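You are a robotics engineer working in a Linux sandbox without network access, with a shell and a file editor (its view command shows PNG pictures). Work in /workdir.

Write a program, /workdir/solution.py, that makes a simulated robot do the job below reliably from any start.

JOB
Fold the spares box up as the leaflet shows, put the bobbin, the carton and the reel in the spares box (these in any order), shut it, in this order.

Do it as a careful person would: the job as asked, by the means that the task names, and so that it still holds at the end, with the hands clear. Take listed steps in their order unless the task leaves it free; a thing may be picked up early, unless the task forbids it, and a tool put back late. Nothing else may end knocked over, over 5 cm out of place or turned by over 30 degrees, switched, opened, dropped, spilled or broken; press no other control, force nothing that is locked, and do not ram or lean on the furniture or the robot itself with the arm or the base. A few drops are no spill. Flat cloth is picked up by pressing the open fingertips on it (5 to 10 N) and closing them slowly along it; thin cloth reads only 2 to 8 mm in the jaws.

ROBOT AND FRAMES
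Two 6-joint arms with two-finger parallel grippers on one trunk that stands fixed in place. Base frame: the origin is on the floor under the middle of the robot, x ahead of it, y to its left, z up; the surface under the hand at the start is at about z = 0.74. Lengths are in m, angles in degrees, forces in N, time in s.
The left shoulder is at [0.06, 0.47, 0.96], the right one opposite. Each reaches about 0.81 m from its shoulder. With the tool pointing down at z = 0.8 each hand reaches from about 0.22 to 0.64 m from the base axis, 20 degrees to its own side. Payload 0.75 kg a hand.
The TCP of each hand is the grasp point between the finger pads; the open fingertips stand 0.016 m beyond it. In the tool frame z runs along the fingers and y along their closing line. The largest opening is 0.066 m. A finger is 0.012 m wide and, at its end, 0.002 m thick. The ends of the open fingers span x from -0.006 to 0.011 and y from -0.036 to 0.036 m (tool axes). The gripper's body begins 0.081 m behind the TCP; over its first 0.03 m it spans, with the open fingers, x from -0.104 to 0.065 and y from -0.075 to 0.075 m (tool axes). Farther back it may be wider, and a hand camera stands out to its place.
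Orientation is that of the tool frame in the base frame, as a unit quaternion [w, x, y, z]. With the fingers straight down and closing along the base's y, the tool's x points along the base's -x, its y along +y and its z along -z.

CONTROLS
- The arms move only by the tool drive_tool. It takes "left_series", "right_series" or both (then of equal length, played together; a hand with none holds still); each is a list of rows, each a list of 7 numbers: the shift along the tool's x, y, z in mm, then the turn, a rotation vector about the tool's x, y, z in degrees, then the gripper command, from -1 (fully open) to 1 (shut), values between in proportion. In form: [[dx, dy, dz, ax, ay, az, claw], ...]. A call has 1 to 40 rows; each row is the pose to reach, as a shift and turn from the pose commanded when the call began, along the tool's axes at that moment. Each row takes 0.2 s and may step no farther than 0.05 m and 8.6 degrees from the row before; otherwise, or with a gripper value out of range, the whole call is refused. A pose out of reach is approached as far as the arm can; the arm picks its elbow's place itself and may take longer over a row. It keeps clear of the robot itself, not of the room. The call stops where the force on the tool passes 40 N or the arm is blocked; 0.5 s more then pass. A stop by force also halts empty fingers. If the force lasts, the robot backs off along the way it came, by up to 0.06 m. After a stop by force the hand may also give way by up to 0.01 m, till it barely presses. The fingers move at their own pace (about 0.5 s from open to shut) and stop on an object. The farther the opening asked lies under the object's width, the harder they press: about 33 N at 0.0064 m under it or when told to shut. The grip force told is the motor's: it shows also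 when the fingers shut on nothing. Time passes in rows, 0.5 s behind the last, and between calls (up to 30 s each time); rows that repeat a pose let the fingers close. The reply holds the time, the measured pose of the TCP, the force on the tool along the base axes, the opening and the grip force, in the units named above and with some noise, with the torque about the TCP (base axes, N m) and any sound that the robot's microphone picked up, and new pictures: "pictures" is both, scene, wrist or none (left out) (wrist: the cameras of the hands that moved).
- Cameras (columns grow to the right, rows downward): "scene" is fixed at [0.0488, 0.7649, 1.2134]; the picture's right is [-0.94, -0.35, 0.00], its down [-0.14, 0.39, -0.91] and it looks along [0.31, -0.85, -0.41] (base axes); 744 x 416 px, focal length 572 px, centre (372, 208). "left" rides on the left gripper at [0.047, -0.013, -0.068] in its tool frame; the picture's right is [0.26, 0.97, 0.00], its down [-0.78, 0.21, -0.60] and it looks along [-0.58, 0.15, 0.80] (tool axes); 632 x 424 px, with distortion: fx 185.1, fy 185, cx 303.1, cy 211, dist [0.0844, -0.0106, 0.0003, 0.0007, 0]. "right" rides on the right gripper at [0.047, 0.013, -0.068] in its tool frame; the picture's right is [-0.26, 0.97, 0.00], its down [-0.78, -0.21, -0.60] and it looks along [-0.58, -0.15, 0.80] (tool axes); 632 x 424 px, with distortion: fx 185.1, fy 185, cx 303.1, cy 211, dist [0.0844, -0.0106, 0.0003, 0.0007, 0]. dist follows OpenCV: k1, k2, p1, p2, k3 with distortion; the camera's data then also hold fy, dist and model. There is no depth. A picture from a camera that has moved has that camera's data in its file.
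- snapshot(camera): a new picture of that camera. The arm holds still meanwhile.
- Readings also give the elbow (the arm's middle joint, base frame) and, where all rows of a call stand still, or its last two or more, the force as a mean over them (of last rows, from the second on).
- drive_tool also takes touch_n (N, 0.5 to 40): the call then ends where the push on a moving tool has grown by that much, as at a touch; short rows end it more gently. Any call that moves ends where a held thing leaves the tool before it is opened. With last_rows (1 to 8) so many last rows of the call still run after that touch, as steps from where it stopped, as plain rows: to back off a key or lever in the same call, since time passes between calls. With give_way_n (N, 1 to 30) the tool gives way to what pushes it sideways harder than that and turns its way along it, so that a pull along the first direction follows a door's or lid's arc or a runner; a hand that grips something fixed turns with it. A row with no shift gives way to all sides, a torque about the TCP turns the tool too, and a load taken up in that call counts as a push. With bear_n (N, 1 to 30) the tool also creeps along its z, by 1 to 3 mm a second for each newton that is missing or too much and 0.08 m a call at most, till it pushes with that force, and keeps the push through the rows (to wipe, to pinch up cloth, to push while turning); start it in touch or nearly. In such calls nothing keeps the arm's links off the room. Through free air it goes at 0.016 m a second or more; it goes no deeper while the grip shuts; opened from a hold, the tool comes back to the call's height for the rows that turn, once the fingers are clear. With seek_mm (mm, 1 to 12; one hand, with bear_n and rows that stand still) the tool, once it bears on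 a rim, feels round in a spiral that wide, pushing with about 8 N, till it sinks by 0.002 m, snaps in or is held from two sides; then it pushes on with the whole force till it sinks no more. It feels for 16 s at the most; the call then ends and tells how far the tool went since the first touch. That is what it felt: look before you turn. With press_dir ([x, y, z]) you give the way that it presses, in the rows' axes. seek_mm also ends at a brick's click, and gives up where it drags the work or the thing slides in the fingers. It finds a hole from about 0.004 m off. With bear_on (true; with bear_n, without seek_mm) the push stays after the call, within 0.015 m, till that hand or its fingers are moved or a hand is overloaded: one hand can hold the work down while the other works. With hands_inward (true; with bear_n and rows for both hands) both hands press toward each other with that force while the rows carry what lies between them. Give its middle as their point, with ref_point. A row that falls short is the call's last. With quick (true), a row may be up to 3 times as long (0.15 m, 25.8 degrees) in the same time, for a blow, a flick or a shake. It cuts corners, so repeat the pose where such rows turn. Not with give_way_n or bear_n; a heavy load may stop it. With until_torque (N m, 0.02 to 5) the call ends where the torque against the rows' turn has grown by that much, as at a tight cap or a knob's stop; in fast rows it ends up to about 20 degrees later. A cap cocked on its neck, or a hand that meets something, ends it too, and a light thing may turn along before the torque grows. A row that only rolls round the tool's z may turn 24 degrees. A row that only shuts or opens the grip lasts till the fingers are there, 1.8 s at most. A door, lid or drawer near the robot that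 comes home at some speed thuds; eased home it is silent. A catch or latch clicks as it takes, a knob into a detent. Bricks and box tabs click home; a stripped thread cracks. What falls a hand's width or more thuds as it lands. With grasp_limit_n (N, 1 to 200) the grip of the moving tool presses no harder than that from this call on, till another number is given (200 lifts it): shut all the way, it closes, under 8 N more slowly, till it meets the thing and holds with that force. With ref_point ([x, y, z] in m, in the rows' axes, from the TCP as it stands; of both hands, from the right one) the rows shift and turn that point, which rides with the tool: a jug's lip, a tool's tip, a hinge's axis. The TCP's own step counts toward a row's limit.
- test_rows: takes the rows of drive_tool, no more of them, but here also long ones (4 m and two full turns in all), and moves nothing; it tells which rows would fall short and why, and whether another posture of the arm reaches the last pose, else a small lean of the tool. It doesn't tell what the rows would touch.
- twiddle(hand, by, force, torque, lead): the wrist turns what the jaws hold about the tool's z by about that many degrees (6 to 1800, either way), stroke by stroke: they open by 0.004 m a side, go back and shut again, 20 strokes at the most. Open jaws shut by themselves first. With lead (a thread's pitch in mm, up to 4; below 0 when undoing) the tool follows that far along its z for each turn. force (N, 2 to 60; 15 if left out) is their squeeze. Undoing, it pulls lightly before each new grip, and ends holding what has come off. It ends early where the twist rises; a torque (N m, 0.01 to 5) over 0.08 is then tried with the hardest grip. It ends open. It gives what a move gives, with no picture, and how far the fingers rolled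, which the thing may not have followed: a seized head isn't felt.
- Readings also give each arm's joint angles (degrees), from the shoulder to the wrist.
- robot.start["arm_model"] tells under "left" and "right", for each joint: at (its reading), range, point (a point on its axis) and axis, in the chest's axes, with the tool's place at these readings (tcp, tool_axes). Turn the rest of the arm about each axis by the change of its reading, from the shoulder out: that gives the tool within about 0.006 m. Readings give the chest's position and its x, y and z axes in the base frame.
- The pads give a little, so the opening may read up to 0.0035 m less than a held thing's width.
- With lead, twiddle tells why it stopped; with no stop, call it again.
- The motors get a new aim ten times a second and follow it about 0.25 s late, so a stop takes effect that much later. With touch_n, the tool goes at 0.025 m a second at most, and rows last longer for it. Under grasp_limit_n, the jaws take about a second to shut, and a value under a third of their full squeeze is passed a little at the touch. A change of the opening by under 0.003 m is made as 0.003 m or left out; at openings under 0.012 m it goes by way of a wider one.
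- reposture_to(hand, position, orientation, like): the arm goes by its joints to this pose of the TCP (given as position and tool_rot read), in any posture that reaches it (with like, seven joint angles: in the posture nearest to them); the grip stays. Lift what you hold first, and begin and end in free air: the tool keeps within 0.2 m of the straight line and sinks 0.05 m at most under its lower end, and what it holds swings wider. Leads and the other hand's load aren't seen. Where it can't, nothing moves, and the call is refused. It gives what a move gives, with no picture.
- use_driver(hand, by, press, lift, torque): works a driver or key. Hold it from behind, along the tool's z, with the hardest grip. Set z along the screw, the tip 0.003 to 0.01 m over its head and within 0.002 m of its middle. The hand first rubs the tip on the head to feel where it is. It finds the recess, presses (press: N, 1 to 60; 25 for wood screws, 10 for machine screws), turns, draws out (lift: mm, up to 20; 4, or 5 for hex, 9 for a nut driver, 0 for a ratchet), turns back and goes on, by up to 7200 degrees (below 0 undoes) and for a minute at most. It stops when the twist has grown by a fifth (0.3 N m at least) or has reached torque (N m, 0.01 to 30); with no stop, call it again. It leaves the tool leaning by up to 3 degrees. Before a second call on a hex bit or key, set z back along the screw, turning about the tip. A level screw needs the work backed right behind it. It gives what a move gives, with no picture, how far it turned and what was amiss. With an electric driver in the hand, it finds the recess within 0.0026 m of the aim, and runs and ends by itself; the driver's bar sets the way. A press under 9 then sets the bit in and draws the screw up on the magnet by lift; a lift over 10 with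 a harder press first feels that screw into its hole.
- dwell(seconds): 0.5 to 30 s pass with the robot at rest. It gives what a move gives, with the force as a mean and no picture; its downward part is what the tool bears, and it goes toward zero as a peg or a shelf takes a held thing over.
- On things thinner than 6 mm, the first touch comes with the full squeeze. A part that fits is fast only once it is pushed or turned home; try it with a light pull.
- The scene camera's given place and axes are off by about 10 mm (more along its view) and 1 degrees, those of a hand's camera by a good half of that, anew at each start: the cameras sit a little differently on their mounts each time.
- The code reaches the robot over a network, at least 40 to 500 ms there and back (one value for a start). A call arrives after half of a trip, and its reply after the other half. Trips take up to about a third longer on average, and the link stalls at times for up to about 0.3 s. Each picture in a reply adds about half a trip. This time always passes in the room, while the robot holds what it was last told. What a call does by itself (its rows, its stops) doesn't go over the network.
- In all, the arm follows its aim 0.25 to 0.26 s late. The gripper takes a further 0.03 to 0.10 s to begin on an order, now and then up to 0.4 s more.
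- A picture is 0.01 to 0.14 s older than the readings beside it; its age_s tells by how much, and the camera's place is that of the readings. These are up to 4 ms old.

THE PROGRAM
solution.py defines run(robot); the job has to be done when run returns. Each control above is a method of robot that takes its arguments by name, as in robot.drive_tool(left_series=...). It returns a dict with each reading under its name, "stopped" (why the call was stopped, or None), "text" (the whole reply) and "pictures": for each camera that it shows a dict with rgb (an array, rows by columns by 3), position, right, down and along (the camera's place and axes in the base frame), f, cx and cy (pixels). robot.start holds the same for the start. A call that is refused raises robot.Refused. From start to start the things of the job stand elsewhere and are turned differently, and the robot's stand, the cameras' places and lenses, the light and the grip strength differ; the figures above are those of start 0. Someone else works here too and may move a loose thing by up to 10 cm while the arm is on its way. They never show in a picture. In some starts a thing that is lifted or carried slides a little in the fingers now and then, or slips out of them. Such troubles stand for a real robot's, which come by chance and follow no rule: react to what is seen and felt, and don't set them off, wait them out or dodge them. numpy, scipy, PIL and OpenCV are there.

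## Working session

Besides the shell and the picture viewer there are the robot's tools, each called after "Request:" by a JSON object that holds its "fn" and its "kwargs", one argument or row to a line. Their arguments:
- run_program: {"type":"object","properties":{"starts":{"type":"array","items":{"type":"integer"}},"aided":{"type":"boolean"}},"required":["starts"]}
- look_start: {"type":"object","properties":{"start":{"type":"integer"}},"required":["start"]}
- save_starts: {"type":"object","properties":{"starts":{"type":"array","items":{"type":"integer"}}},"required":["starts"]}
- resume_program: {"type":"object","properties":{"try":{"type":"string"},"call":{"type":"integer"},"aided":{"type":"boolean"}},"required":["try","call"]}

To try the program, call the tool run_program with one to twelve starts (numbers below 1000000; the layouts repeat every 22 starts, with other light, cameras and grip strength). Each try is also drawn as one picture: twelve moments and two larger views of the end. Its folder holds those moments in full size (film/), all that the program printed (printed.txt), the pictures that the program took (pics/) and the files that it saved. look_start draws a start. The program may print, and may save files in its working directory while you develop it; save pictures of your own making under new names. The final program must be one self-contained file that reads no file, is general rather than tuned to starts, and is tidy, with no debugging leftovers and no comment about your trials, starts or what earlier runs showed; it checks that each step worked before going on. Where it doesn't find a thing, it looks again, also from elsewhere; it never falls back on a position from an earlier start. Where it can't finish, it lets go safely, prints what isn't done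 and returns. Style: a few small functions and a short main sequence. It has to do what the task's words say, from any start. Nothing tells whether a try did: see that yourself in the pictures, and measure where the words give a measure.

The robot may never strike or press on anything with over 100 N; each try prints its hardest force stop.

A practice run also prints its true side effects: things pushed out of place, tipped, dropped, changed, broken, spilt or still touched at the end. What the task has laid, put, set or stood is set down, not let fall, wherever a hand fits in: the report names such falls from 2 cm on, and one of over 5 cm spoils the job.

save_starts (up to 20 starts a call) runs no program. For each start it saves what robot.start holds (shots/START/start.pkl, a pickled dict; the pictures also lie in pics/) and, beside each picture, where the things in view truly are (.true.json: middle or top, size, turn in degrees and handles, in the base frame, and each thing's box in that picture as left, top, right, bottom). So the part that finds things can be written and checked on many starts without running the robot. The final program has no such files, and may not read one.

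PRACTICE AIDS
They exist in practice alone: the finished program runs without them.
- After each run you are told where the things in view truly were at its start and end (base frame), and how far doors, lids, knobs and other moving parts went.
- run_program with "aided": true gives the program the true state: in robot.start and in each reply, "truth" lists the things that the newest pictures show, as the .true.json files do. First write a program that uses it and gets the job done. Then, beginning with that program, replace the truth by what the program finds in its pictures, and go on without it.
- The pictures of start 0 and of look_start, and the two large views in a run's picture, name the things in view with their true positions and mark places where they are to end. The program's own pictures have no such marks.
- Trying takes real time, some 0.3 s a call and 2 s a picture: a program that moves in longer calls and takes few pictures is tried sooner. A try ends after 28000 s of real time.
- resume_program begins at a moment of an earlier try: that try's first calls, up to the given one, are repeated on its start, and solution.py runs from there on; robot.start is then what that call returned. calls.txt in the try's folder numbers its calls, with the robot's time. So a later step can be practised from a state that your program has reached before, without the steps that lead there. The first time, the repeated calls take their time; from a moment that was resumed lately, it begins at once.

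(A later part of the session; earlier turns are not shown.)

View /workdir/v/s0.png

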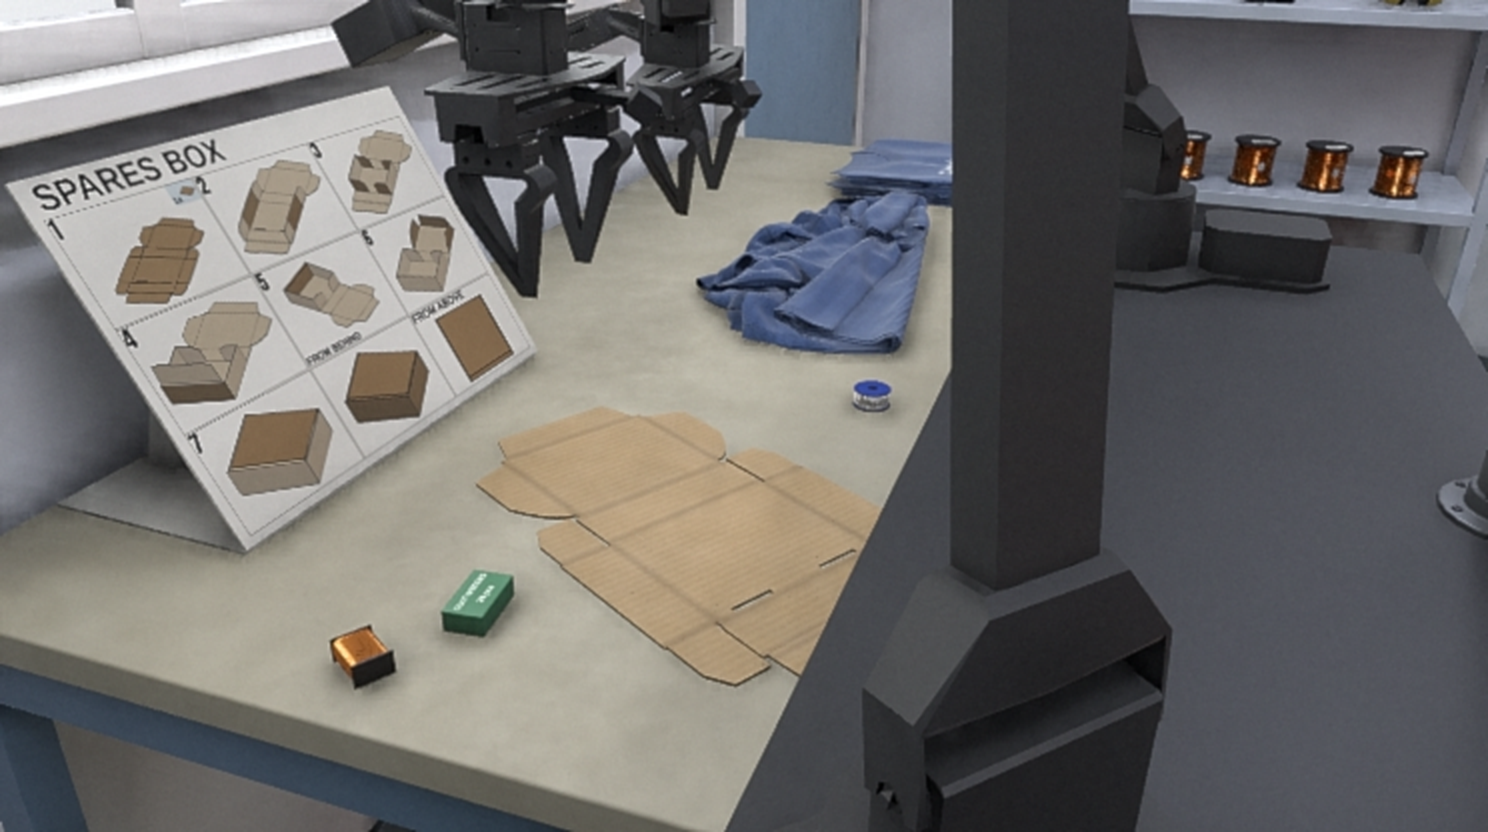

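View /workdir/v/leaf0.png

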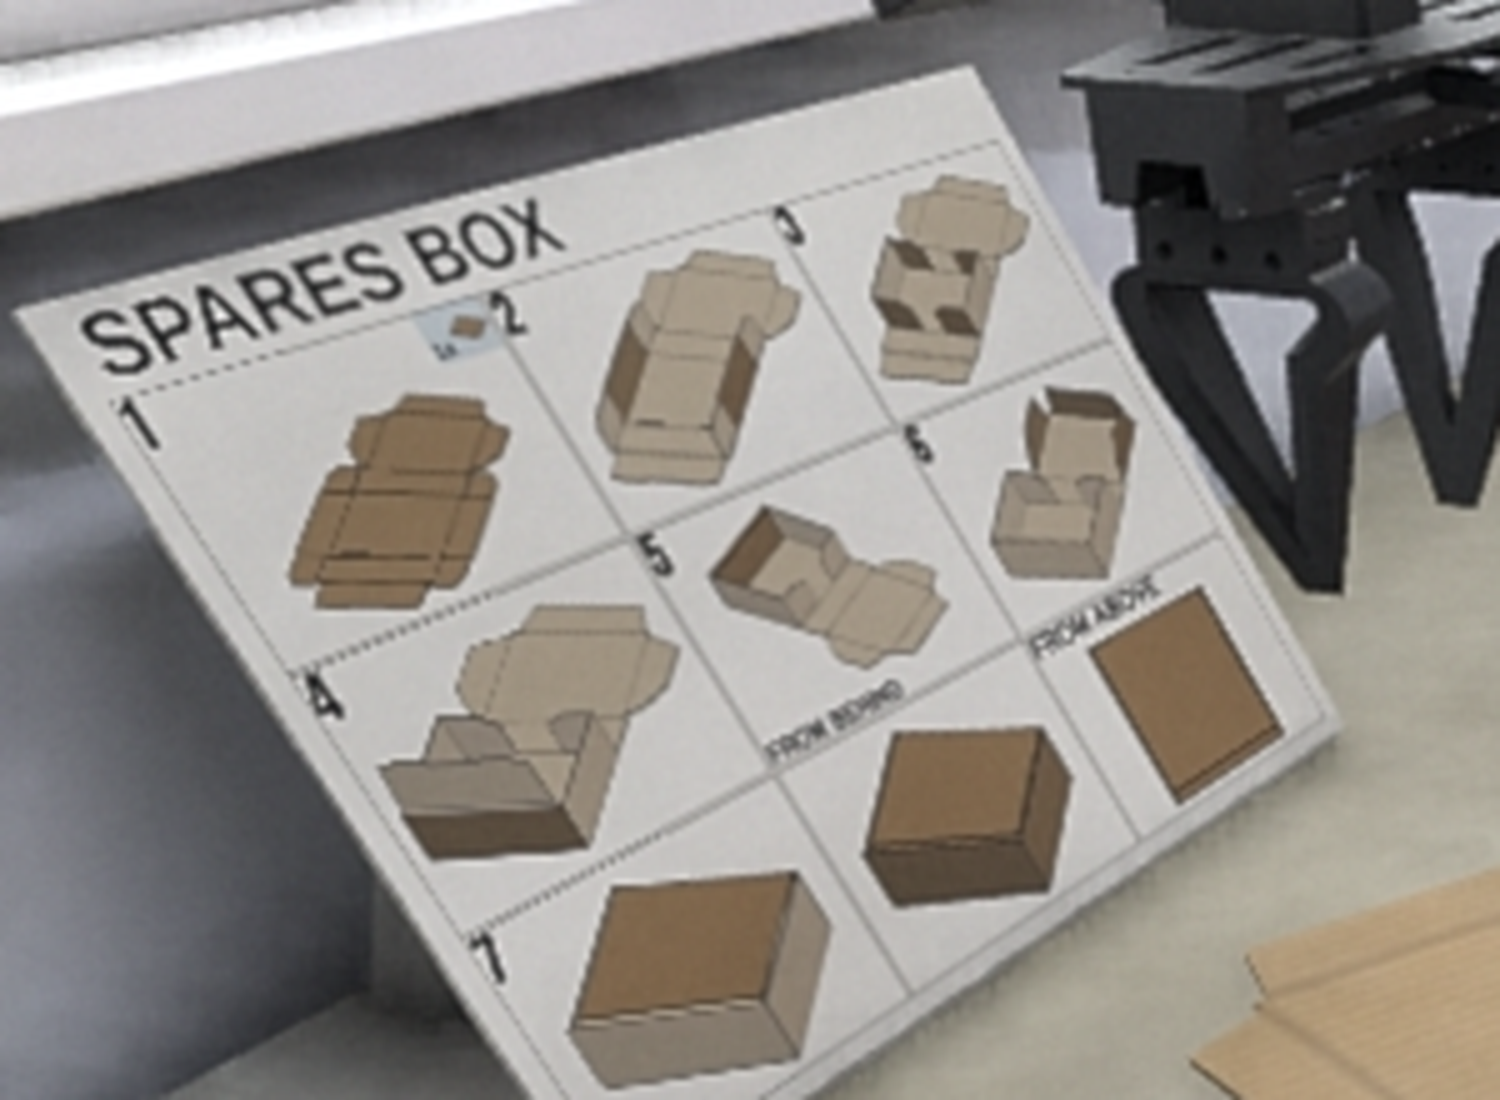

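View /workdir/v/sheet0.png

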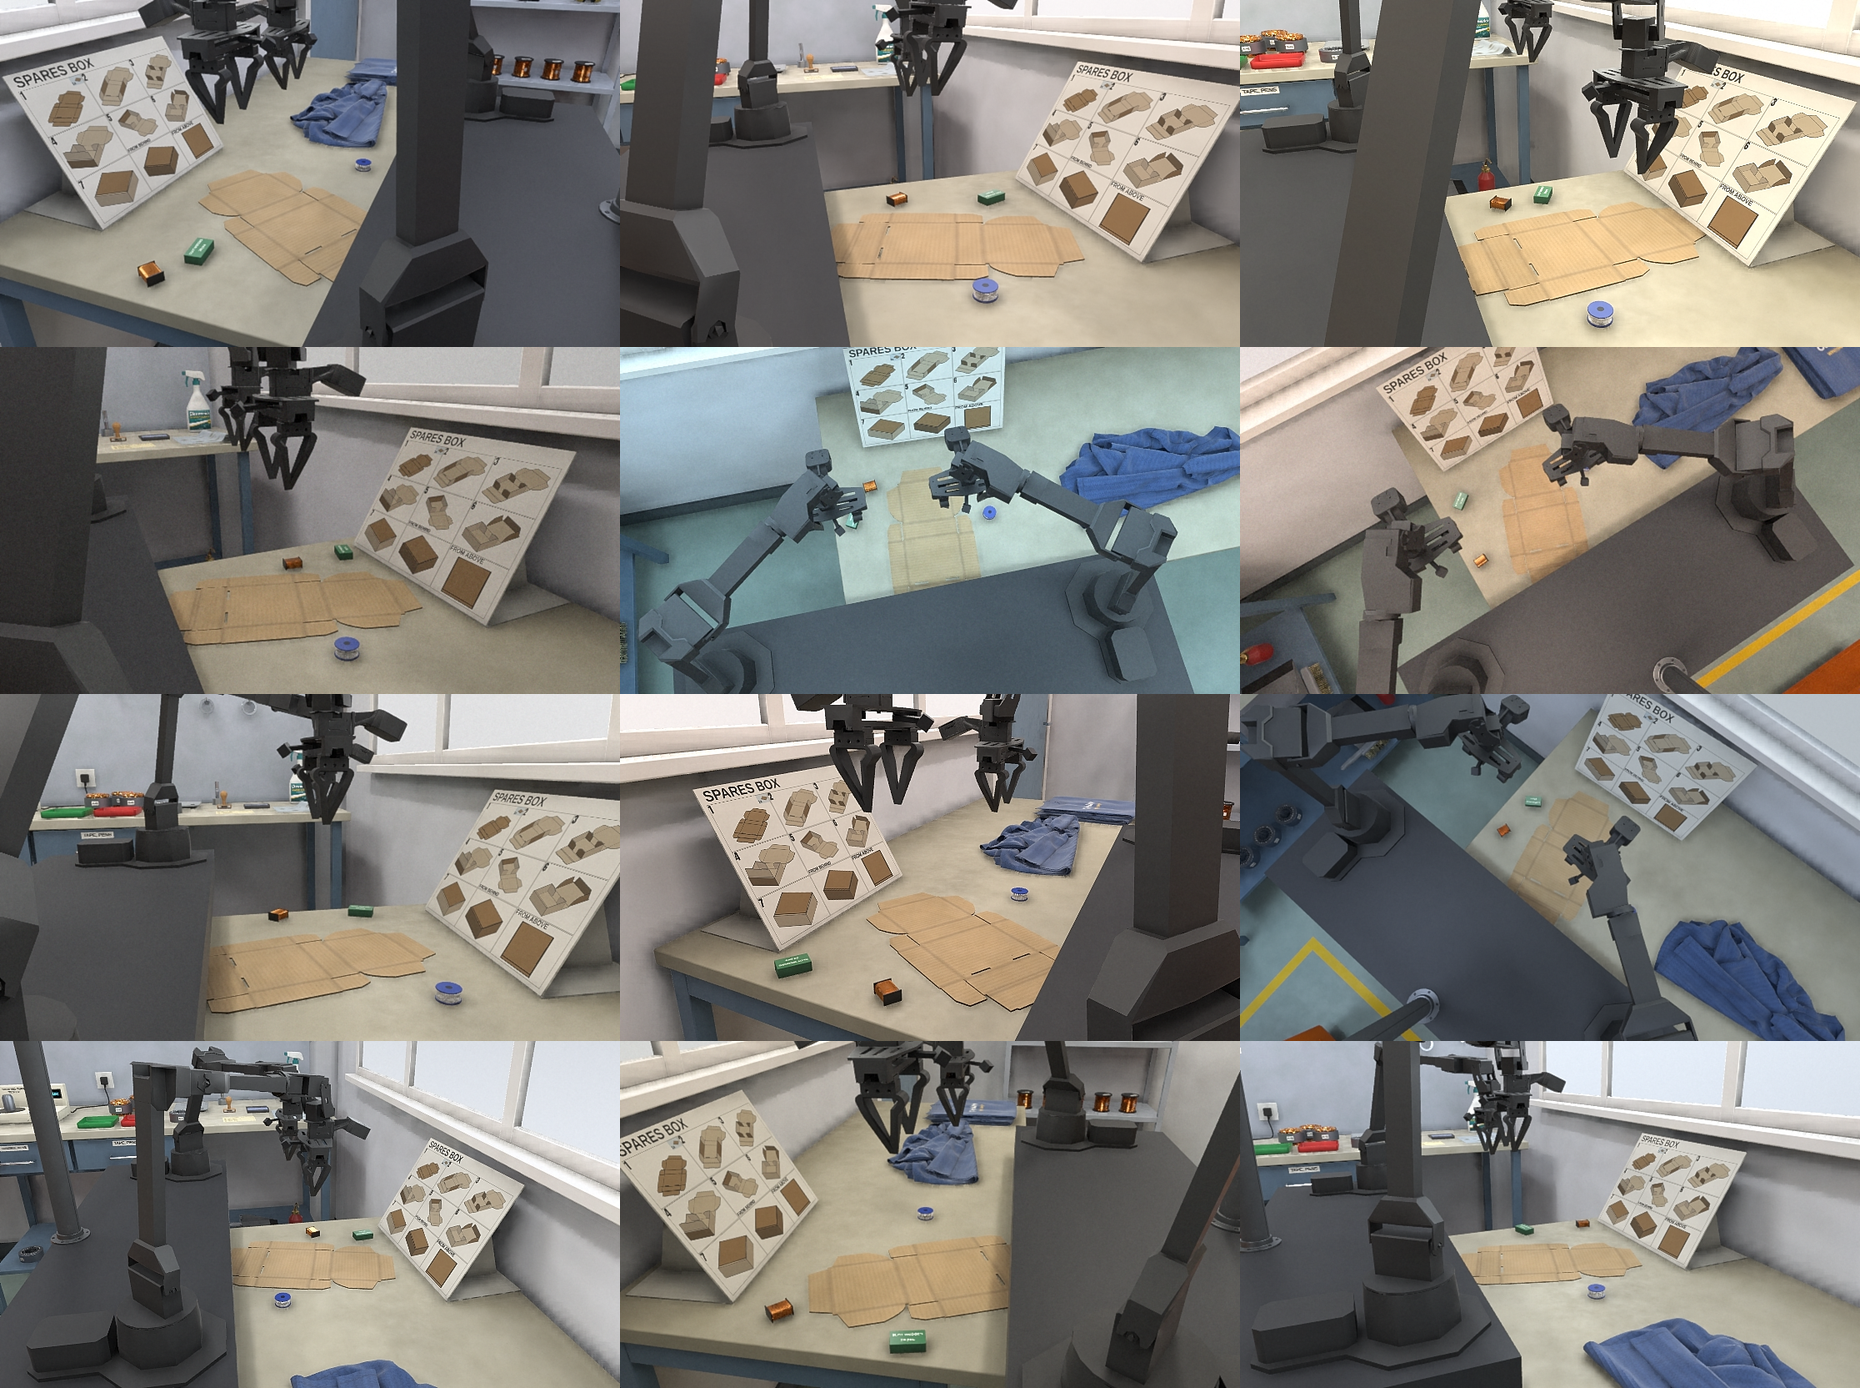

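View /workdir/v/sheet1.png

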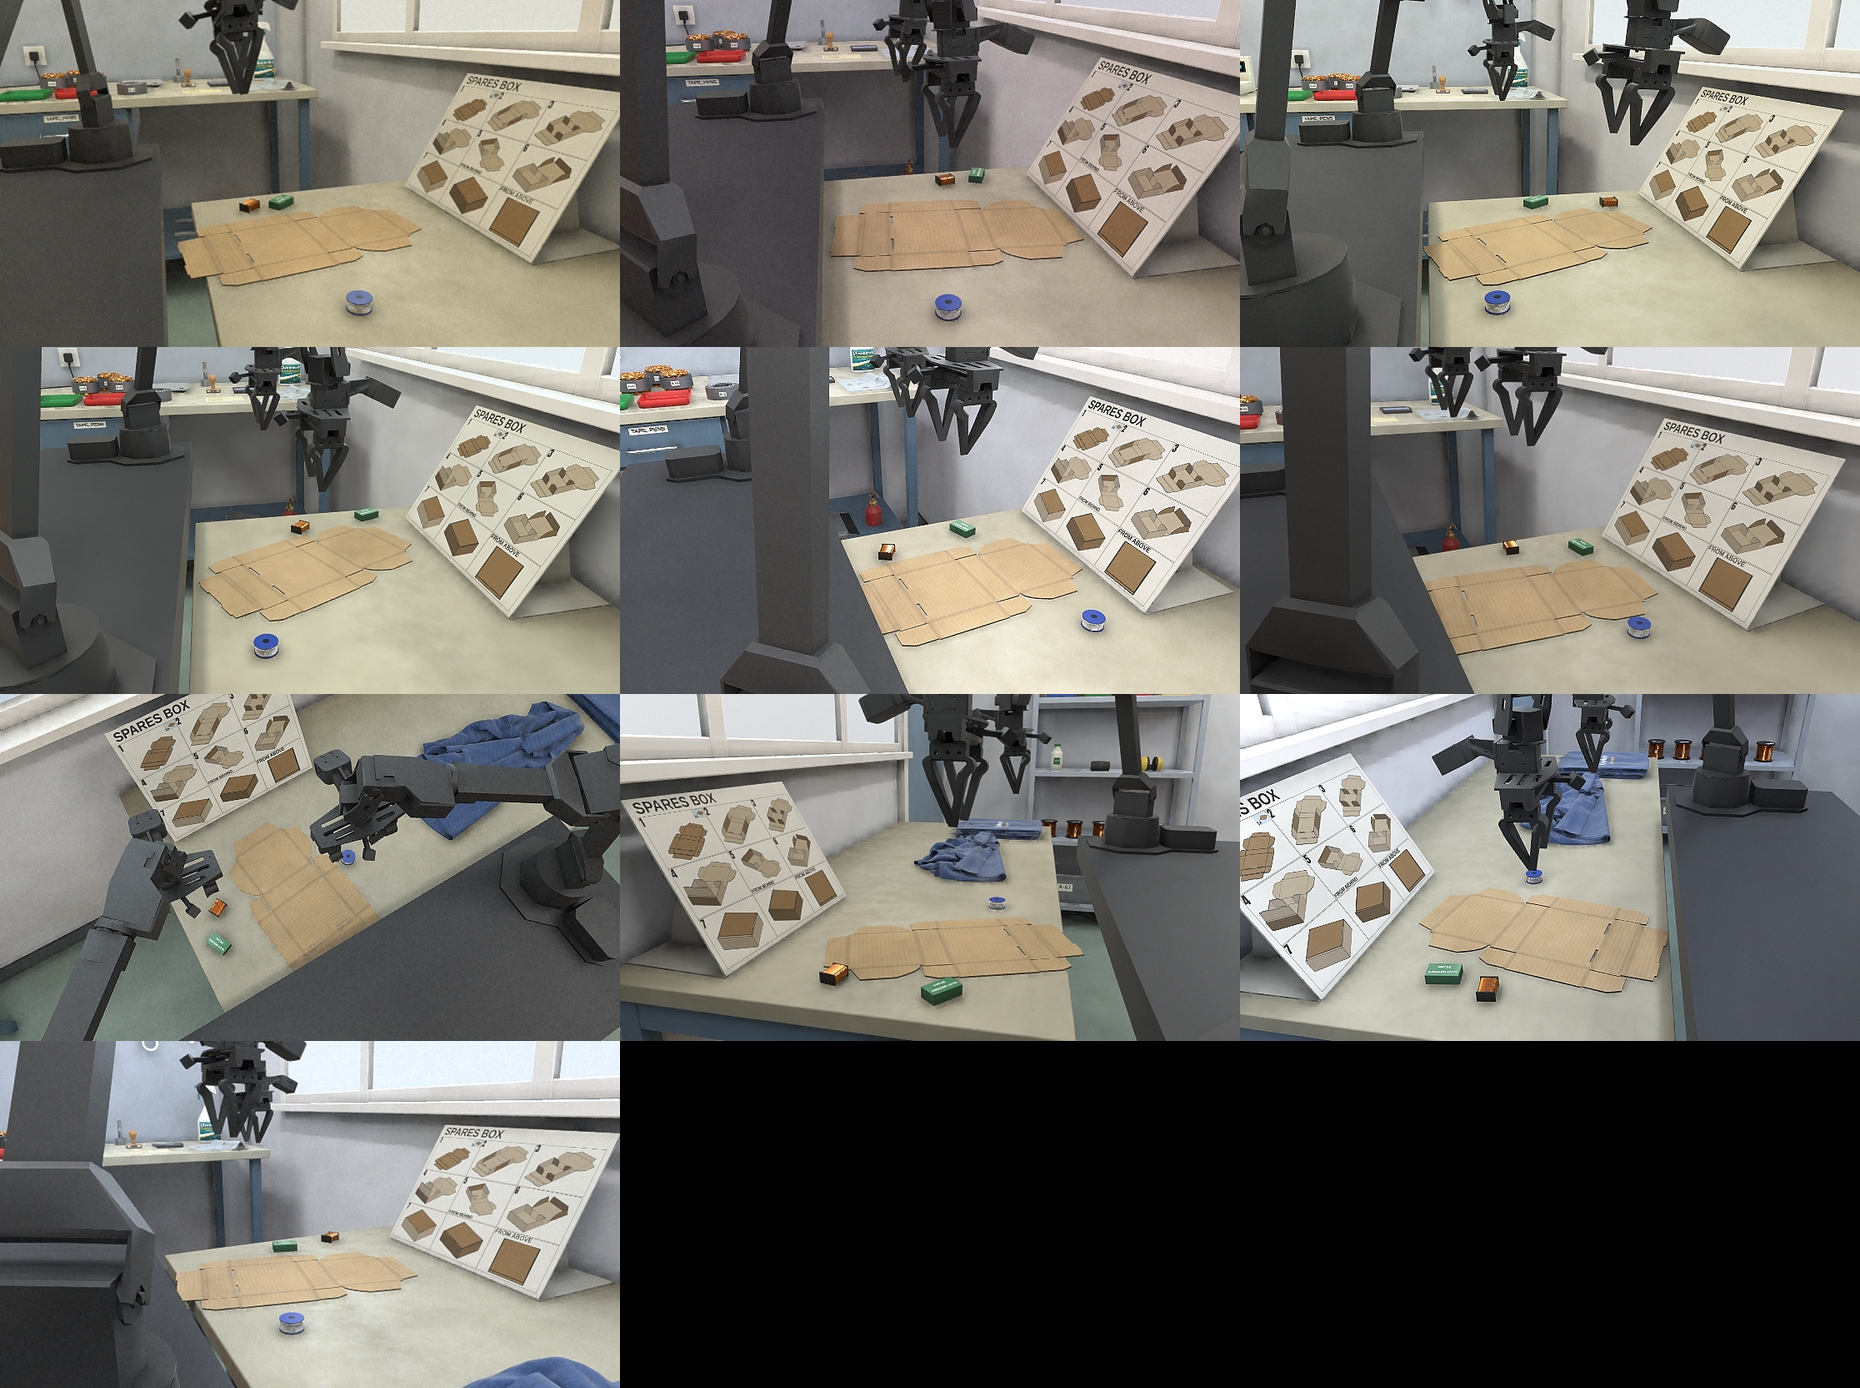

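```bash
cd /workdir; python3 - <<'E'
import json, numpy as np
from collections import defaultdict
D=defaultdict(list)
for i in range(40):
    t={}
    for c in ['left','right','scene']:
        for x in json.load(open(f'/workdir/shots/{i}/pics/000_{c}.true.json'))['things']:
            t[x['name']]=x
    b=t['spares box']
    ax=np.array(t['spares box lid']['axis'])
    # frame: u toward lid, v to left
    u=np.array(t['spares box lid flap']['centre'])-np.array(b['centre']); u[2]=0; u/=np.linalg.norm(u)
    v=np.cross([0,0,1],u)
    R=np.array([u,v,[0,0,1]])
    o=np.array(b['centre'])
    for n,x in t.items():
        if n.startswith('spares'):
            for k in ['centre','pivot','top']:
                if k in x: D[n,k].append(R@(np.array(x[k])-o))
            if 'handles' in x: D[n,'h'].append(R@(np.array(x['handles'][0])-o))
            if 'axis' in x: D[n,'axis'].append(R@np.array(x['axis'])/1000)
            if 'shut_open' in x: D[n,'so'].append(np.array(x['shut_open']+[0])/1000)
for k in sorted(D): print(k,len(D[k]),np.round(np.mean(D[k],0)*1000,2),np.round(np.std(D[k],0)*1000,2))
import pickle
for i in range(22):
    s=pickle.load(open(f'shots/{i}/start.pkl','rb'))
    p=s['pictures']['scene']
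    print(i,s['left_position'],s['right_position'],s['left_tool_rot'],s['right_tool_rot'],s['chest position'],p['position'],p['f'],p['rgb'].shape, s['pictures']['left']['f'],s['pictures']['left']['cx'],s['pictures']['left']['dist'])
E
python3 -c "
from PIL import Image
import os
os.chdir('/workdir')
im=Image.open('shots/7/pics/000_scene.png').crop((40,80,350,320)).resize((1550,1200),Image.BICUBIC).save('v/leaf7.png')
im=Image.open('shots/20/pics/000_scene.png').crop((0,50,250,380)).resize((1000,1320),Image.BICUBIC).save('v/leaf20.png')
"
```

```text
Traceback (most recent call last):
  File "<stdin>", line 12, in <module>
KeyError: 'spares box lid flap'
```

View /workdir/v/leaf7.png

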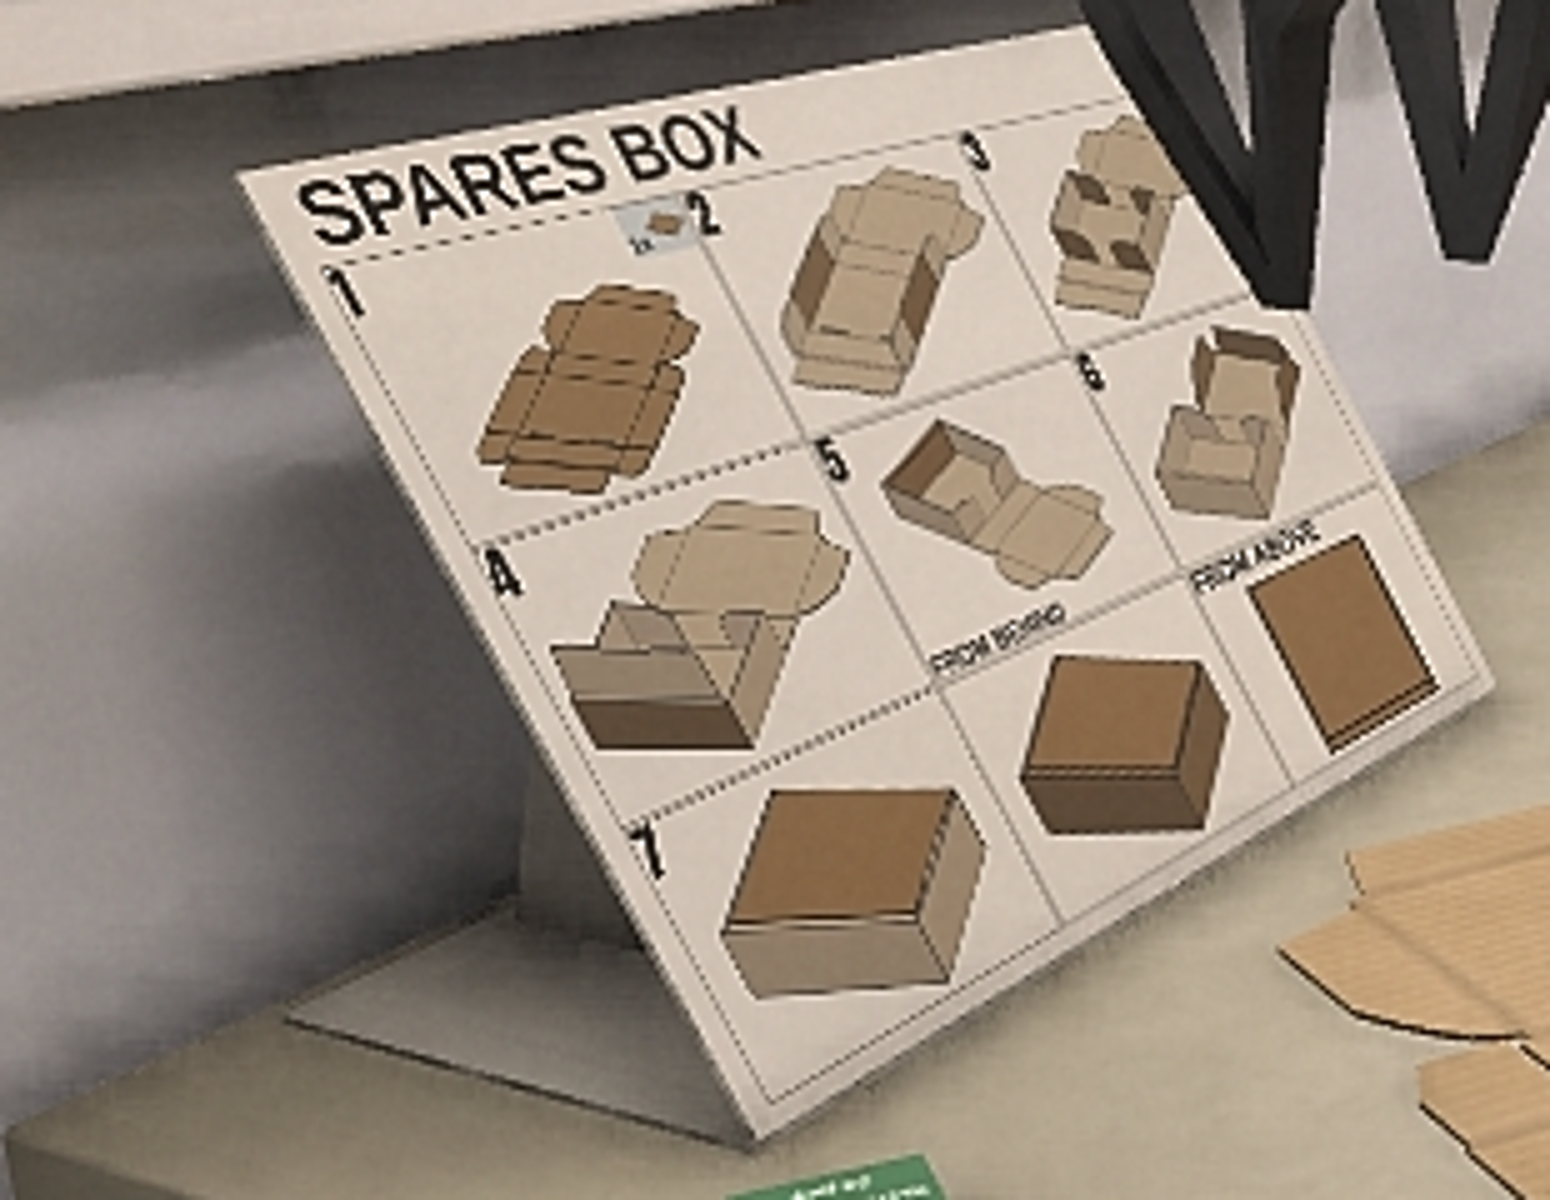

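Request:
{"fn": "look_start", "kwargs": {
  "start": 12
}}

```text
time_s: 0.0
left_position: [0.3721, 0.3905, 1.0503]
left_tool_rot: [-0.003, 0.001, 1.0, 0.001]
left_force: [-0.2, -0.1, -0.5]
left_moment: [0.04, 0.01, 0.01]
left_gripper_width: 0.066
left_grasp_force: 0.1
left_joint angles: [14.3, -6.7, 0.0, 99.6, 0.0, 87.7, 14.2]
left_elbow: [0.083, 0.4641, 1.2651]
right_position: [0.2892, -0.0184, 1.0449]
right_tool_rot: [-0.004, -0.001, 1.0, -0.005]
right_force: [-0.1, 2.1, 0.4]
right_moment: [0.02, 0.03, -0.02]
right_gripper_width: 0.066
right_grasp_force: 0.1
right_joint angles: [63.0, 33.9, 0.0, 42.8, 0.2, 104.0, 62.9]
right_elbow: [0.158, -0.277, 1.1761]
chest position: [0.0001, -0.0001, 0.96]
chest axes: [[1.0, 0.0, 0.0], [0.0, 1.0, 0.0], [0.0, 0.0, 1.0]]
pictures: runs/003_start12/pics/000_scene.png, runs/003_start12/pics/000_right.png, runs/003_start12/pics/000_left.png
```

```bash
cd /workdir; python3 - <<'E'
import json, numpy as np
from collections import defaultdict
D=defaultdict(list)
for i in range(40):
    t={}
    for c in ['left','right','scene']:
        for x in json.load(open(f'/workdir/shots/{i}/pics/000_{c}.true.json'))['things']:
            t[x['name']]=x
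    if 'spares box lid flap' not in t: print(i,'no flap');continue
    b=t['spares box']
    # frame: u toward lid, v to left
    u=np.array(t['spares box lid flap']['centre'])-np.array(b['centre']); u[2]=0; u/=np.linalg.norm(u)
    v=np.cross([0,0,1],u)
    R=np.array([u,v,[0,0,1]])
    o=np.array(b['centre'])
    for n,x in t.items():
        if n.startswith('spares'):
            for k in ['centre','pivot','top']:
                if k in x: D[n,k].append(R@(np.array(x[k])-o))
            if 'handles' in x: D[n,'h'].append(R@(np.array(x['handles'][0])-o))
            if 'axis' in x: D[n,'axis'].append(R@np.array(x['axis'])/1000)
            if 'shut_open' in x: D[n,'so'].append(np.array(x['shut_open']+[0])/1000)
for k in sorted(D): print(k,len(D[k]),np.round(np.mean(D[k],0)*1000,2),np.round(np.std(D[k],0)*1000,2))
import pickle
for i in range(22):
    s=pickle.load(open(f'shots/{i}/start.pkl','rb'))
    p=s['pictures']['scene']
    print(i,s['left_position'],s['right_position'],s['chest position'],p['position'],p['f'],p['rgb'].shape, s['pictures']['left']['f'],s['pictures']['left']['cx'],s['pictures']['left']['rgb'].shape,s['pictures']['left']['dist'])
E
```

```text
1 no flap
2 no flap
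3 no flap
4 no flap
6 no flap
8 no flap
9 no flap
10 no flap
11 no flap
12 no flap
13 no flap
14 no flap
15 no flap
16 no flap
17 no flap
18 no flap
19 no flap
20 no flap
21 no flap
23 no flap
24 no flap
25 no flap
27 no flap
28 no flap
29 no flap
30 no flap
32 no flap
34 no flap
35 no flap
36 no flap
37 no flap
38 no flap
39 no flap
('spares box', 'centre') 7 [0. 0. 0.] [0. 0. 0.]
('spares box back wall', 'axis') 7 [ 0. -1.  0.] [0. 0. 0.]
('spares box back wall', 'centre') 7 [89.5   0.23  0.  ] [0.36 0.3  0.  ]
('spares box back wall', 'pivot') 7 [ 6.675e+01 -2.000e-02  0.000e+00] [0.29 0.38 0.  ]
('spares box back wall', 'so') 7 [90.  0.  0.] [0. 0. 0.]
('spares box front wall', 'axis') 5 [-0.  1.  0.] [0. 0. 0.]
('spares box front wall', 'centre') 5 [-89.09   0.27   0.  ] [0.41 0.41 0.  ]
('spares box front wall', 'pivot') 5 [-6.638e+01  4.000e-02  0.000e+00] [0.29 0.4  0.  ]
('spares box front wall', 'so') 5 [90.  0.  0.] [0. 0. 0.]
('spares box inner wall', 'axis') 1 [-0.  1.  0.] [0. 0. 0.]
('spares box inner wall', 'centre') 1 [-140.94    0.21    0.  ] [0. 0. 0.]
('spares box inner wall', 'h') 1 [-154.54    0.67    0.  ] [0. 0. 0.]
('spares box inner wall', 'pivot') 1 [-118.14    0.16    0.  ] [0. 0. 0.]
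('spares box inner wall', 'so') 1 [90.  0.  0.] [0. 0. 0.]
('spares box inside', 'top') 7 [1.85 0.07 2.  ] [0.35 0.39 0.  ]
('spares box left back ear', 'axis') 6 [ 0. -1.  0.] [0. 0. 0.]
('spares box left back ear', 'centre') 6 [88.8  99.01  0.  ] [0.24 0.35 0.  ]
('spares box left back ear', 'h') 6 [107.86  89.57   0.  ] [0.41 0.48 0.  ]
('spares box left back ear', 'pivot') 6 [63.39 99.91  0.  ] [0.41 0.24 0.  ]
('spares box left back ear', 'so') 6 [90.  0.  0.] [0. 0. 0.]
('spares box left front ear', 'axis') 6 [-0.  1.  0.] [0. 0. 0.]
('spares box left front ear', 'centre') 6 [-91.45  99.18   0.  ] [0.25 0.39 0.  ]
('spares box left front ear', 'h') 6 [-113.89   90.08    0.  ] [0.15 0.47 0.  ]
('spares box left front ear', 'pivot') 6 [-62.91  99.73   0.  ] [0.32 0.24 0.  ]
('spares box left front ear', 'so') 6 [90.  0.  0.] [0. 0. 0.]
('spares box left lid wing', 'axis') 5 [ 1. -0.  0.] [0. 0. 0.]
('spares box left lid wing', 'centre') 5 [176.23  88.74   0.  ] [0.42 0.46 0.  ]
('spares box left lid wing', 'h') 5 [186.5  100.85   0.  ] [0.3  0.23 0.  ]
('spares box left lid wing', 'pivot') 5 [173.83  71.99   0.  ] [0.41 0.31 0.  ]
('spares box left lid wing', 'so') 5 [90.  0.  0.] [0. 0. 0.]
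('spares box left side', 'axis') 7 [1. 0. 0.] [0. 0. 0.]
('spares box left side', 'centre') 7 [ 0.42 99.21  0.  ] [0.41 0.27 0.  ]
('spares box left side', 'pivot') 7 [ 0.12 76.34  0.  ] [0.1  0.35 0.  ]
('spares box left side', 'so') 7 [90.  0.  0.] [0. 0. 0.]
('spares box lid', 'axis') 7 [ 0. -1.  0.] [0. 0. 0.]
('spares box lid', 'centre') 7 [173.42   0.25   0.  ] [0.31 0.16 0.  ]
('spares box lid', 'pivot') 7 [1.1192e+02 2.0000e-02 0.0000e+00] [0.25 0.42 0.  ]
('spares box lid', 'so') 7 [90.  0.  0.] [0. 0. 0.]
('spares box lid flap', 'axis') 7 [ 0. -1.  0.] [0. 0. 0.]
('spares box lid flap', 'centre') 7 [253.09   0.     0.  ] [0.39 0.   0.  ]
('spares box lid flap', 'h') 7 [2.6394e+02 2.0000e-02 0.0000e+00] [0.3  0.37 0.  ]
('spares box lid flap', 'pivot') 7 [ 2.3501e+02 -6.0000e-02  0.0000e+00] [0.28 0.26 0.  ]
('spares box lid flap', 'so') 7 [90.  0.  0.] [0. 0. 0.]
('spares box right back ear', 'axis') 7 [ 0. -1.  0.] [0. 0. 0.]
('spares box right back ear', 'centre') 7 [ 88.92 -98.78   0.  ] [0.3  0.41 0.  ]
('spares box right back ear', 'h') 7 [107.98 -94.77   0.  ] [0.41 0.39 0.  ]
('spares box right back ear', 'pivot') 7 [ 63.45 -99.52   0.  ] [0.3  0.34 0.  ]
('spares box right back ear', 'so') 7 [90.  0.  0.] [0. 0. 0.]
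('spares box right front ear', 'axis') 5 [-0.  1.  0.] [0. 0. 0.]
('spares box right front ear', 'centre') 5 [-91.66 -99.12   0.  ] [0.41 0.37 0.  ]
('spares box right front ear', 'h') 5 [-113.71  -94.82    0.  ] [0.34 0.34 0.  ]
('spares box right front ear', 'pivot') 5 [-63.1  -99.92   0.  ] [0.31 0.26 0.  ]
('spares box right front ear', 'so') 5 [90.  0.  0.] [0. 0. 0.]
('spares box right lid wing', 'axis') 7 [-1. -0.  0.] [0. 0. 0.]
('spares box right lid wing', 'centre') 7 [176.23 -88.68   0.  ] [0.38 0.45 0.  ]
('spares box right lid wing', 'h') 7 [ 186.58 -100.84    0.  ] [0.27 0.39 0.  ]
('spares box right lid wing', 'pivot') 7 [173.64 -71.98   0.  ] [0.23 0.37 0.  ]
('spares box right lid wing', 'so') 7 [90.  0.  0.] [0. 0. 0.]
('spares box right side', 'axis') 6 [-1. -0.  0.] [0. 0. 0.]
('spares box right side', 'centre') 6 [ 3.000e-02 -9.916e+01  0.000e+00] [0.23 0.38 0.  ]
('spares box right side', 'pivot') 6 [ 6.000e-02 -7.626e+01  0.000e+00] [0.42 0.25 0.  ]
('spares box right side', 'so') 6 [90.  0.  0.] [0. 0. 0.]
('spares box wall top', 'axis') 1 [-0.  1.  0.] [0. 0. 0.]
('spares box wall top', 'centre') 1 [-115.24    0.94    0.  ] [0. 0. 0.]
('spares box wall top', 'pivot') 1 [-112.09    0.76    0.  ] [0. 0. 0.]
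('spares box wall top', 'so') 1 [90.  0.  0.] [0. 0. 0.]
0 [0.3587, 0.2159, 1.011] [0.4021, -0.1129, 0.9673] [-0.0001, -0.0001, 0.96] [0.0488 0.7649 1.2134] 571.5 (416, 744, 3) 185.1 303.1 (424, 632, 3) [ 0.0844 -0.0106  0.0003  0.0007  0.    ]
1 [0.3677, 0.1991, 0.9808] [0.3359, -0.1106, 1.0341] [0.0001, 0.0001, 0.9602] [ 0.1659 -0.7417  1.1245] 571.5 (416, 744, 3) 185.1 303.1 (424, 632, 3) [ 0.0844 -0.0106  0.0003  0.0007  0.    ]
2 [0.3953, 0.2812, 1.0379] [0.3939, -0.1402, 0.9732] [0.0003, 0.0001, 0.9599] [ 0.0896 -0.6492  1.1873] 571.5 (416, 744, 3) 185.1 303.1 (424, 632, 3) [ 0.0844 -0.0106  0.0003  0.0007  0.    ]
3 [0.3686, 0.1973, 1.0082] [0.3398, -0.0998, 0.9991] [-0.0, -0.0001, 0.96] [ 0.1045 -0.6809  1.1206] 571.5 (416, 744, 3) 185.1 303.1 (424, 632, 3) [ 0.0844 -0.0106  0.0003  0.0007  0.    ]
4 [0.3272, 0.136, 1.041] [0.3256, -0.1401, 1.0393] [-0.0, -0.0, 0.9599] [-1.040e-02 -6.000e-04  2.044e+00] 571.5 (416, 744, 3) 185.1 303.1 (424, 632, 3) [ 0.0844 -0.0106  0.0003  0.0007  0.    ]
5 [0.3305, 0.3048, 1.0592] [0.3515, -0.0369, 0.9786] [0.0001, 0.0001, 0.96] [0.1981 0.1374 1.7006] 369.3 (416, 744, 3) 185.1 303.1 (424, 632, 3) [ 0.0844 -0.0106  0.0003  0.0007  0.    ]
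6 [0.4114, 0.2767, 0.9686] [0.3473, -0.0666, 0.9971] [0.0, -0.0, 0.96] [ 0.2201 -0.7312  1.0674] 571.5 (416, 744, 3) 185.1 303.1 (424, 632, 3) [ 0.0844 -0.0106  0.0003  0.0007  0.    ]
7 [0.3839, 0.2474, 1.0337] [0.3453, -0.0764, 0.9805] [0.0001, 0.0001, 0.96] [0.0747 0.7304 1.1321] 571.5 (416, 744, 3) 185.1 303.1 (424, 632, 3) [ 0.0844 -0.0106  0.0003  0.0007  0.    ]
8 [0.3667, 0.2018, 1.0432] [0.3317, -0.124, 0.9936] [-0.0, -0.0, 0.96] [ 0.1917 -0.1208  1.7075] 376.2 (416, 744, 3) 185.1 303.1 (424, 632, 3) [ 0.0844 -0.0106  0.0003  0.0007  0.    ]
9 [0.346, 0.0747, 1.0029] [0.3585, -0.2154, 1.011] [0.0001, -0.0, 0.9599] [ 0.1892 -1.1394  1.3374] 571.5 (416, 744, 3) 185.1 303.1 (424, 632, 3) [ 0.0844 -0.0106  0.0003  0.0007  0.    ]
10 [0.3274, 0.2986, 1.0563] [0.2897, -0.0041, 1.0109] [0.0001, 0.0002, 0.9598] [0.1897 0.8468 1.2125] 571.5 (416, 744, 3) 185.1 303.1 (424, 632, 3) [ 0.0844 -0.0106  0.0003  0.0007  0.    ]
11 [0.3351, 0.1139, 0.9995] [0.3123, -0.1669, 1.046] [0.0001, -0.0001, 0.96] [ 0.0097 -1.1171  1.1891] 571.5 (416, 744, 3) 185.1 303.1 (424, 632, 3) [ 0.0844 -0.0106  0.0003  0.0007  0.    ]
12 [0.3721, 0.3905, 1.0503] [0.2892, -0.0184, 1.0449] [0.0001, -0.0001, 0.96] [ 0.2061 -0.6343  1.095 ] 571.5 (416, 744, 3) 185.1 303.1 (424, 632, 3) [ 0.0844 -0.0106  0.0003  0.0007  0.    ]
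13 [0.3447, 0.0804, 0.9946] [0.3573, -0.2164, 0.9695] [-0.0001, -0.0001, 0.9599] [ 0.2113 -0.828   1.1661] 571.5 (416, 744, 3) 185.1 303.1 (424, 632, 3) [ 0.0844 -0.0106  0.0003  0.0007  0.    ]
14 [0.3407, 0.096, 1.0067] [0.4423, -0.3377, 0.9989] [0.0001, -0.0, 0.96] [ 0.1961 -0.8938  1.0934] 571.5 (416, 744, 3) 185.1 303.1 (424, 632, 3) [ 0.0844 -0.0106  0.0003  0.0007  0.    ]
15 [0.344, 0.0855, 0.9995] [0.394, -0.2156, 0.9747] [-0.0001, -0.0, 0.9601] [ 0.2522 -0.8649  1.1979] 571.5 (416, 744, 3) 185.1 303.1 (424, 632, 3) [ 0.0844 -0.0106  0.0003  0.0007  0.    ]
16 [0.336, 0.113, 1.0386] [0.3233, -0.1457, 1.0485] [0.0, 0.0, 0.96] [ 0.062  -0.7357  1.2406] 571.5 (416, 744, 3) 185.1 303.1 (424, 632, 3) [ 0.0844 -0.0106  0.0003  0.0007  0.    ]
17 [0.2764, 0.0891, 1.0602] [0.3203, -0.1504, 1.0549] [0.0, -0.0, 0.96] [ 0.0813 -0.7522  1.1746] 571.5 (416, 744, 3) 185.1 303.1 (424, 632, 3) [ 0.0844 -0.0106  0.0003  0.0007  0.    ]
18 [0.3535, 0.2237, 1.0222] [0.2803, -0.0731, 1.0573] [0.0001, -0.0001, 0.96] [0.0804 0.1373 1.6859] 488.6 (416, 744, 3) 185.1 303.1 (424, 632, 3) [ 0.0844 -0.0106  0.0003  0.0007  0.    ]
19 [0.3862, 0.2763, 1.0126] [0.3359, -0.1112, 1.0173] [-0.0, -0.0001, 0.9599] [0.2826 0.8184 1.084 ] 571.5 (416, 744, 3) 185.1 303.1 (424, 632, 3) [ 0.0844 -0.0106  0.0003  0.0007  0.    ]
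20 [0.3786, 0.1763, 0.9755] [0.3347, -0.1154, 1.0235] [-0.0001, -0.0002, 0.9598] [0.2601 0.7339 1.2196] 571.5 (416, 744, 3) 185.1 303.1 (424, 632, 3) [ 0.0844 -0.0106  0.0003  0.0007  0.    ]
21 [0.4641, 0.3492, 0.9833] [0.2854, -0.0516, 1.0258] [0.0001, 0.0, 0.9602] [ 0.094  -0.7135  1.0511] 571.5 (416, 744, 3) 185.1 303.1 (424, 632, 3) [ 0.0844 -0.0106  0.0003  0.0007  0.    ]
```

View /workdir/runs/003_start12/pics/000_scene.png

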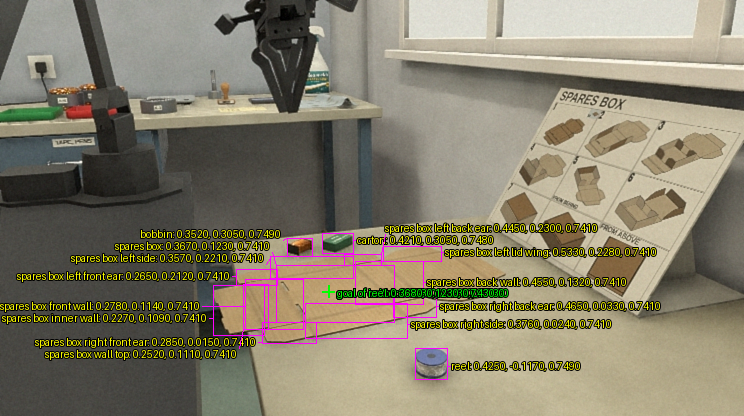

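```bash
mkdir -p /workdir/dev; cd /workdir; cat > dev/base.py <<'E'
import numpy as np, cv2, json, pickle
from scipy.spatial.transform import Rotation as Rot, Slerp
np.set_printoptions(precision=4, suppress=True, linewidth=170)
def quat(q): return Rot.from_quat([q[1],q[2],q[3],q[0]]).as_matrix()
def rot(axis,deg): return Rot.from_rotvec(np.array(axis,float)/np.linalg.norm(axis)*np.radians(deg)).as_matrix()
def rv(R): return np.degrees(Rot.from_matrix(R).as_rotvec())
X,Y,Z=np.eye(3)
DOWN=np.diag([-1.,1,-1])
class Arms:
    def __init__(s,robot):
        s.robot=robot; s.r=robot.start; s.cmd={}; s.grip={}; s.log=[]
        for h in ('left','right'):
            s.cmd[h]=s.pose(h); s.grip[h]=-1 if s.r[h+'_gripper_width']>0.06 else 1
    def pose(s,h): return np.array(s.r[h+'_position']),quat(s.r[h+'_tool_rot'])
    def rows(s,h,path,step,astep):
        p0,R0=s.cmd[h]; rows=[]; p,R=p0,R0
        for w in path:
            q=p if w[0] is None else np.array(w[0],float); S=R if len(w)<2 or w[1] is None else w[1]
            g=w[2] if len(w)>2 and w[2] is not None else s.grip[h]; s.grip[h]=g
            d=rv(R.T@S); n=max(1,int(np.ceil(max(np.linalg.norm(q-p)/step,np.linalg.norm(d)/astep))))
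            for i in range(1,n+1):
                pi=p+(q-p)*i/n; Ri=R@Rot.from_rotvec(np.radians(d*i/n)).as_matrix()
                rows.append([*(R0.T@(pi-p0)*1000),*rv(R0.T@Ri),g])
            p,R=q,S
        s.cmd[h]=(p,R)
        return rows
    def go(s,left=None,right=None,step=0.03,astep=7,hold=0,tag='',**kw):
        ser={}
        for h,path in (('left',left),('right',right)):
            if path is not None: ser[h+'_series']=s.rows(h,path,step,astep)
        n=max(len(v) for v in ser.values())+hold
        for v in ser.values(): v+= [v[-1]]*(n-len(v))
        ser={k:[[float(x) for x in r] for r in v] for k,v in ser.items()}
        s.r=s.robot.drive_tool(**ser,**kw)
        s.log.append((tag,s.r,dict(s.cmd)))
        for h in ('left','right'):
            if h+'_series' in ser:
                p,R=s.pose(h); print(f"{tag} t={s.r['time_s']} {h[0]} p={p*1000} err={(p-s.cmd[h][0])*1000} aerr={rv(R@s.cmd[h][1].T).round(1)} F={s.r[h+'_force']} w={s.r[h+'_gripper_width']}", s.r['stopped'] or '')
        if s.r['stopped']: print(s.r['text'])
        return s.r
    def snap(s,cam,tag=''):
        r=s.robot.snapshot(camera=cam); s.log.append((tag,r,dict(s.cmd))); return r
    def save(s): pickle.dump(s.log,open('log.pkl','wb'))
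def truth(r): return {t['name'].replace('spares box ',''):t for t in r.get('truth',[])}
def angles(r): return {k:t['now'] for k,t in truth(r).items() if 'now' in t}
def boxframe(r):
    b=truth(r)['spares box']; return np.array([*b['centre'][:2],0.74]),rot(Z,b['yaw']+90)
E
cat > dev/e1.py <<'E'
def run(robot):
    A=Arms(robot)
    o,B=boxframe(robot.start)
    print(o,B)
    r=A.go(left=[(o+[0,0.25,0.25],DOWN)],right=[(o+B@[0.02,0,0.16],B@rot(Y,20)@DOWN)],pictures='both',hold=2)
    print(r['text']); print(r.keys())
    A.go(right=[(o+B@[0.0,0,0.10],B@rot(Y,20)@DOWN,1)],pictures='both',hold=2)
    A.go(right=[(o+B@[0.12,0,0.10],B@rot(Y,20)@DOWN,-1)],pictures='wrist',hold=2)
    A.go(right=[(o+B@[0.17,0,0.16],B@rot(Y,-25)@DOWN,-1)],pictures='wrist',hold=2)
    A.go(right=[(o+B@[0.0,-0.15,0.10],B@rot(X,45)@rot(Z,90)@DOWN,-1)],pictures='both',hold=2)
    A.go(right=[(o+B@[0.0,-0.15,0.10],B@rot(X,45)@DOWN,-1)],pictures='both',hold=2)
    print(robot.test_rows(right_series=[[0,0,0,0,0,0,-1],[0,0,0,30,0,0,-1],[0,0,400,30,0,0,-1]]))
    A.save()
E
cat > mk <<'E'
#!/bin/bash
cd /workdir; cat "$@" > solution.py; python3 -c "import ast;ast.parse(open('solution.py').read())"
E
chmod +x mk; ./mk dev/base.py dev/e1.py
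```

```text
(no output)
```

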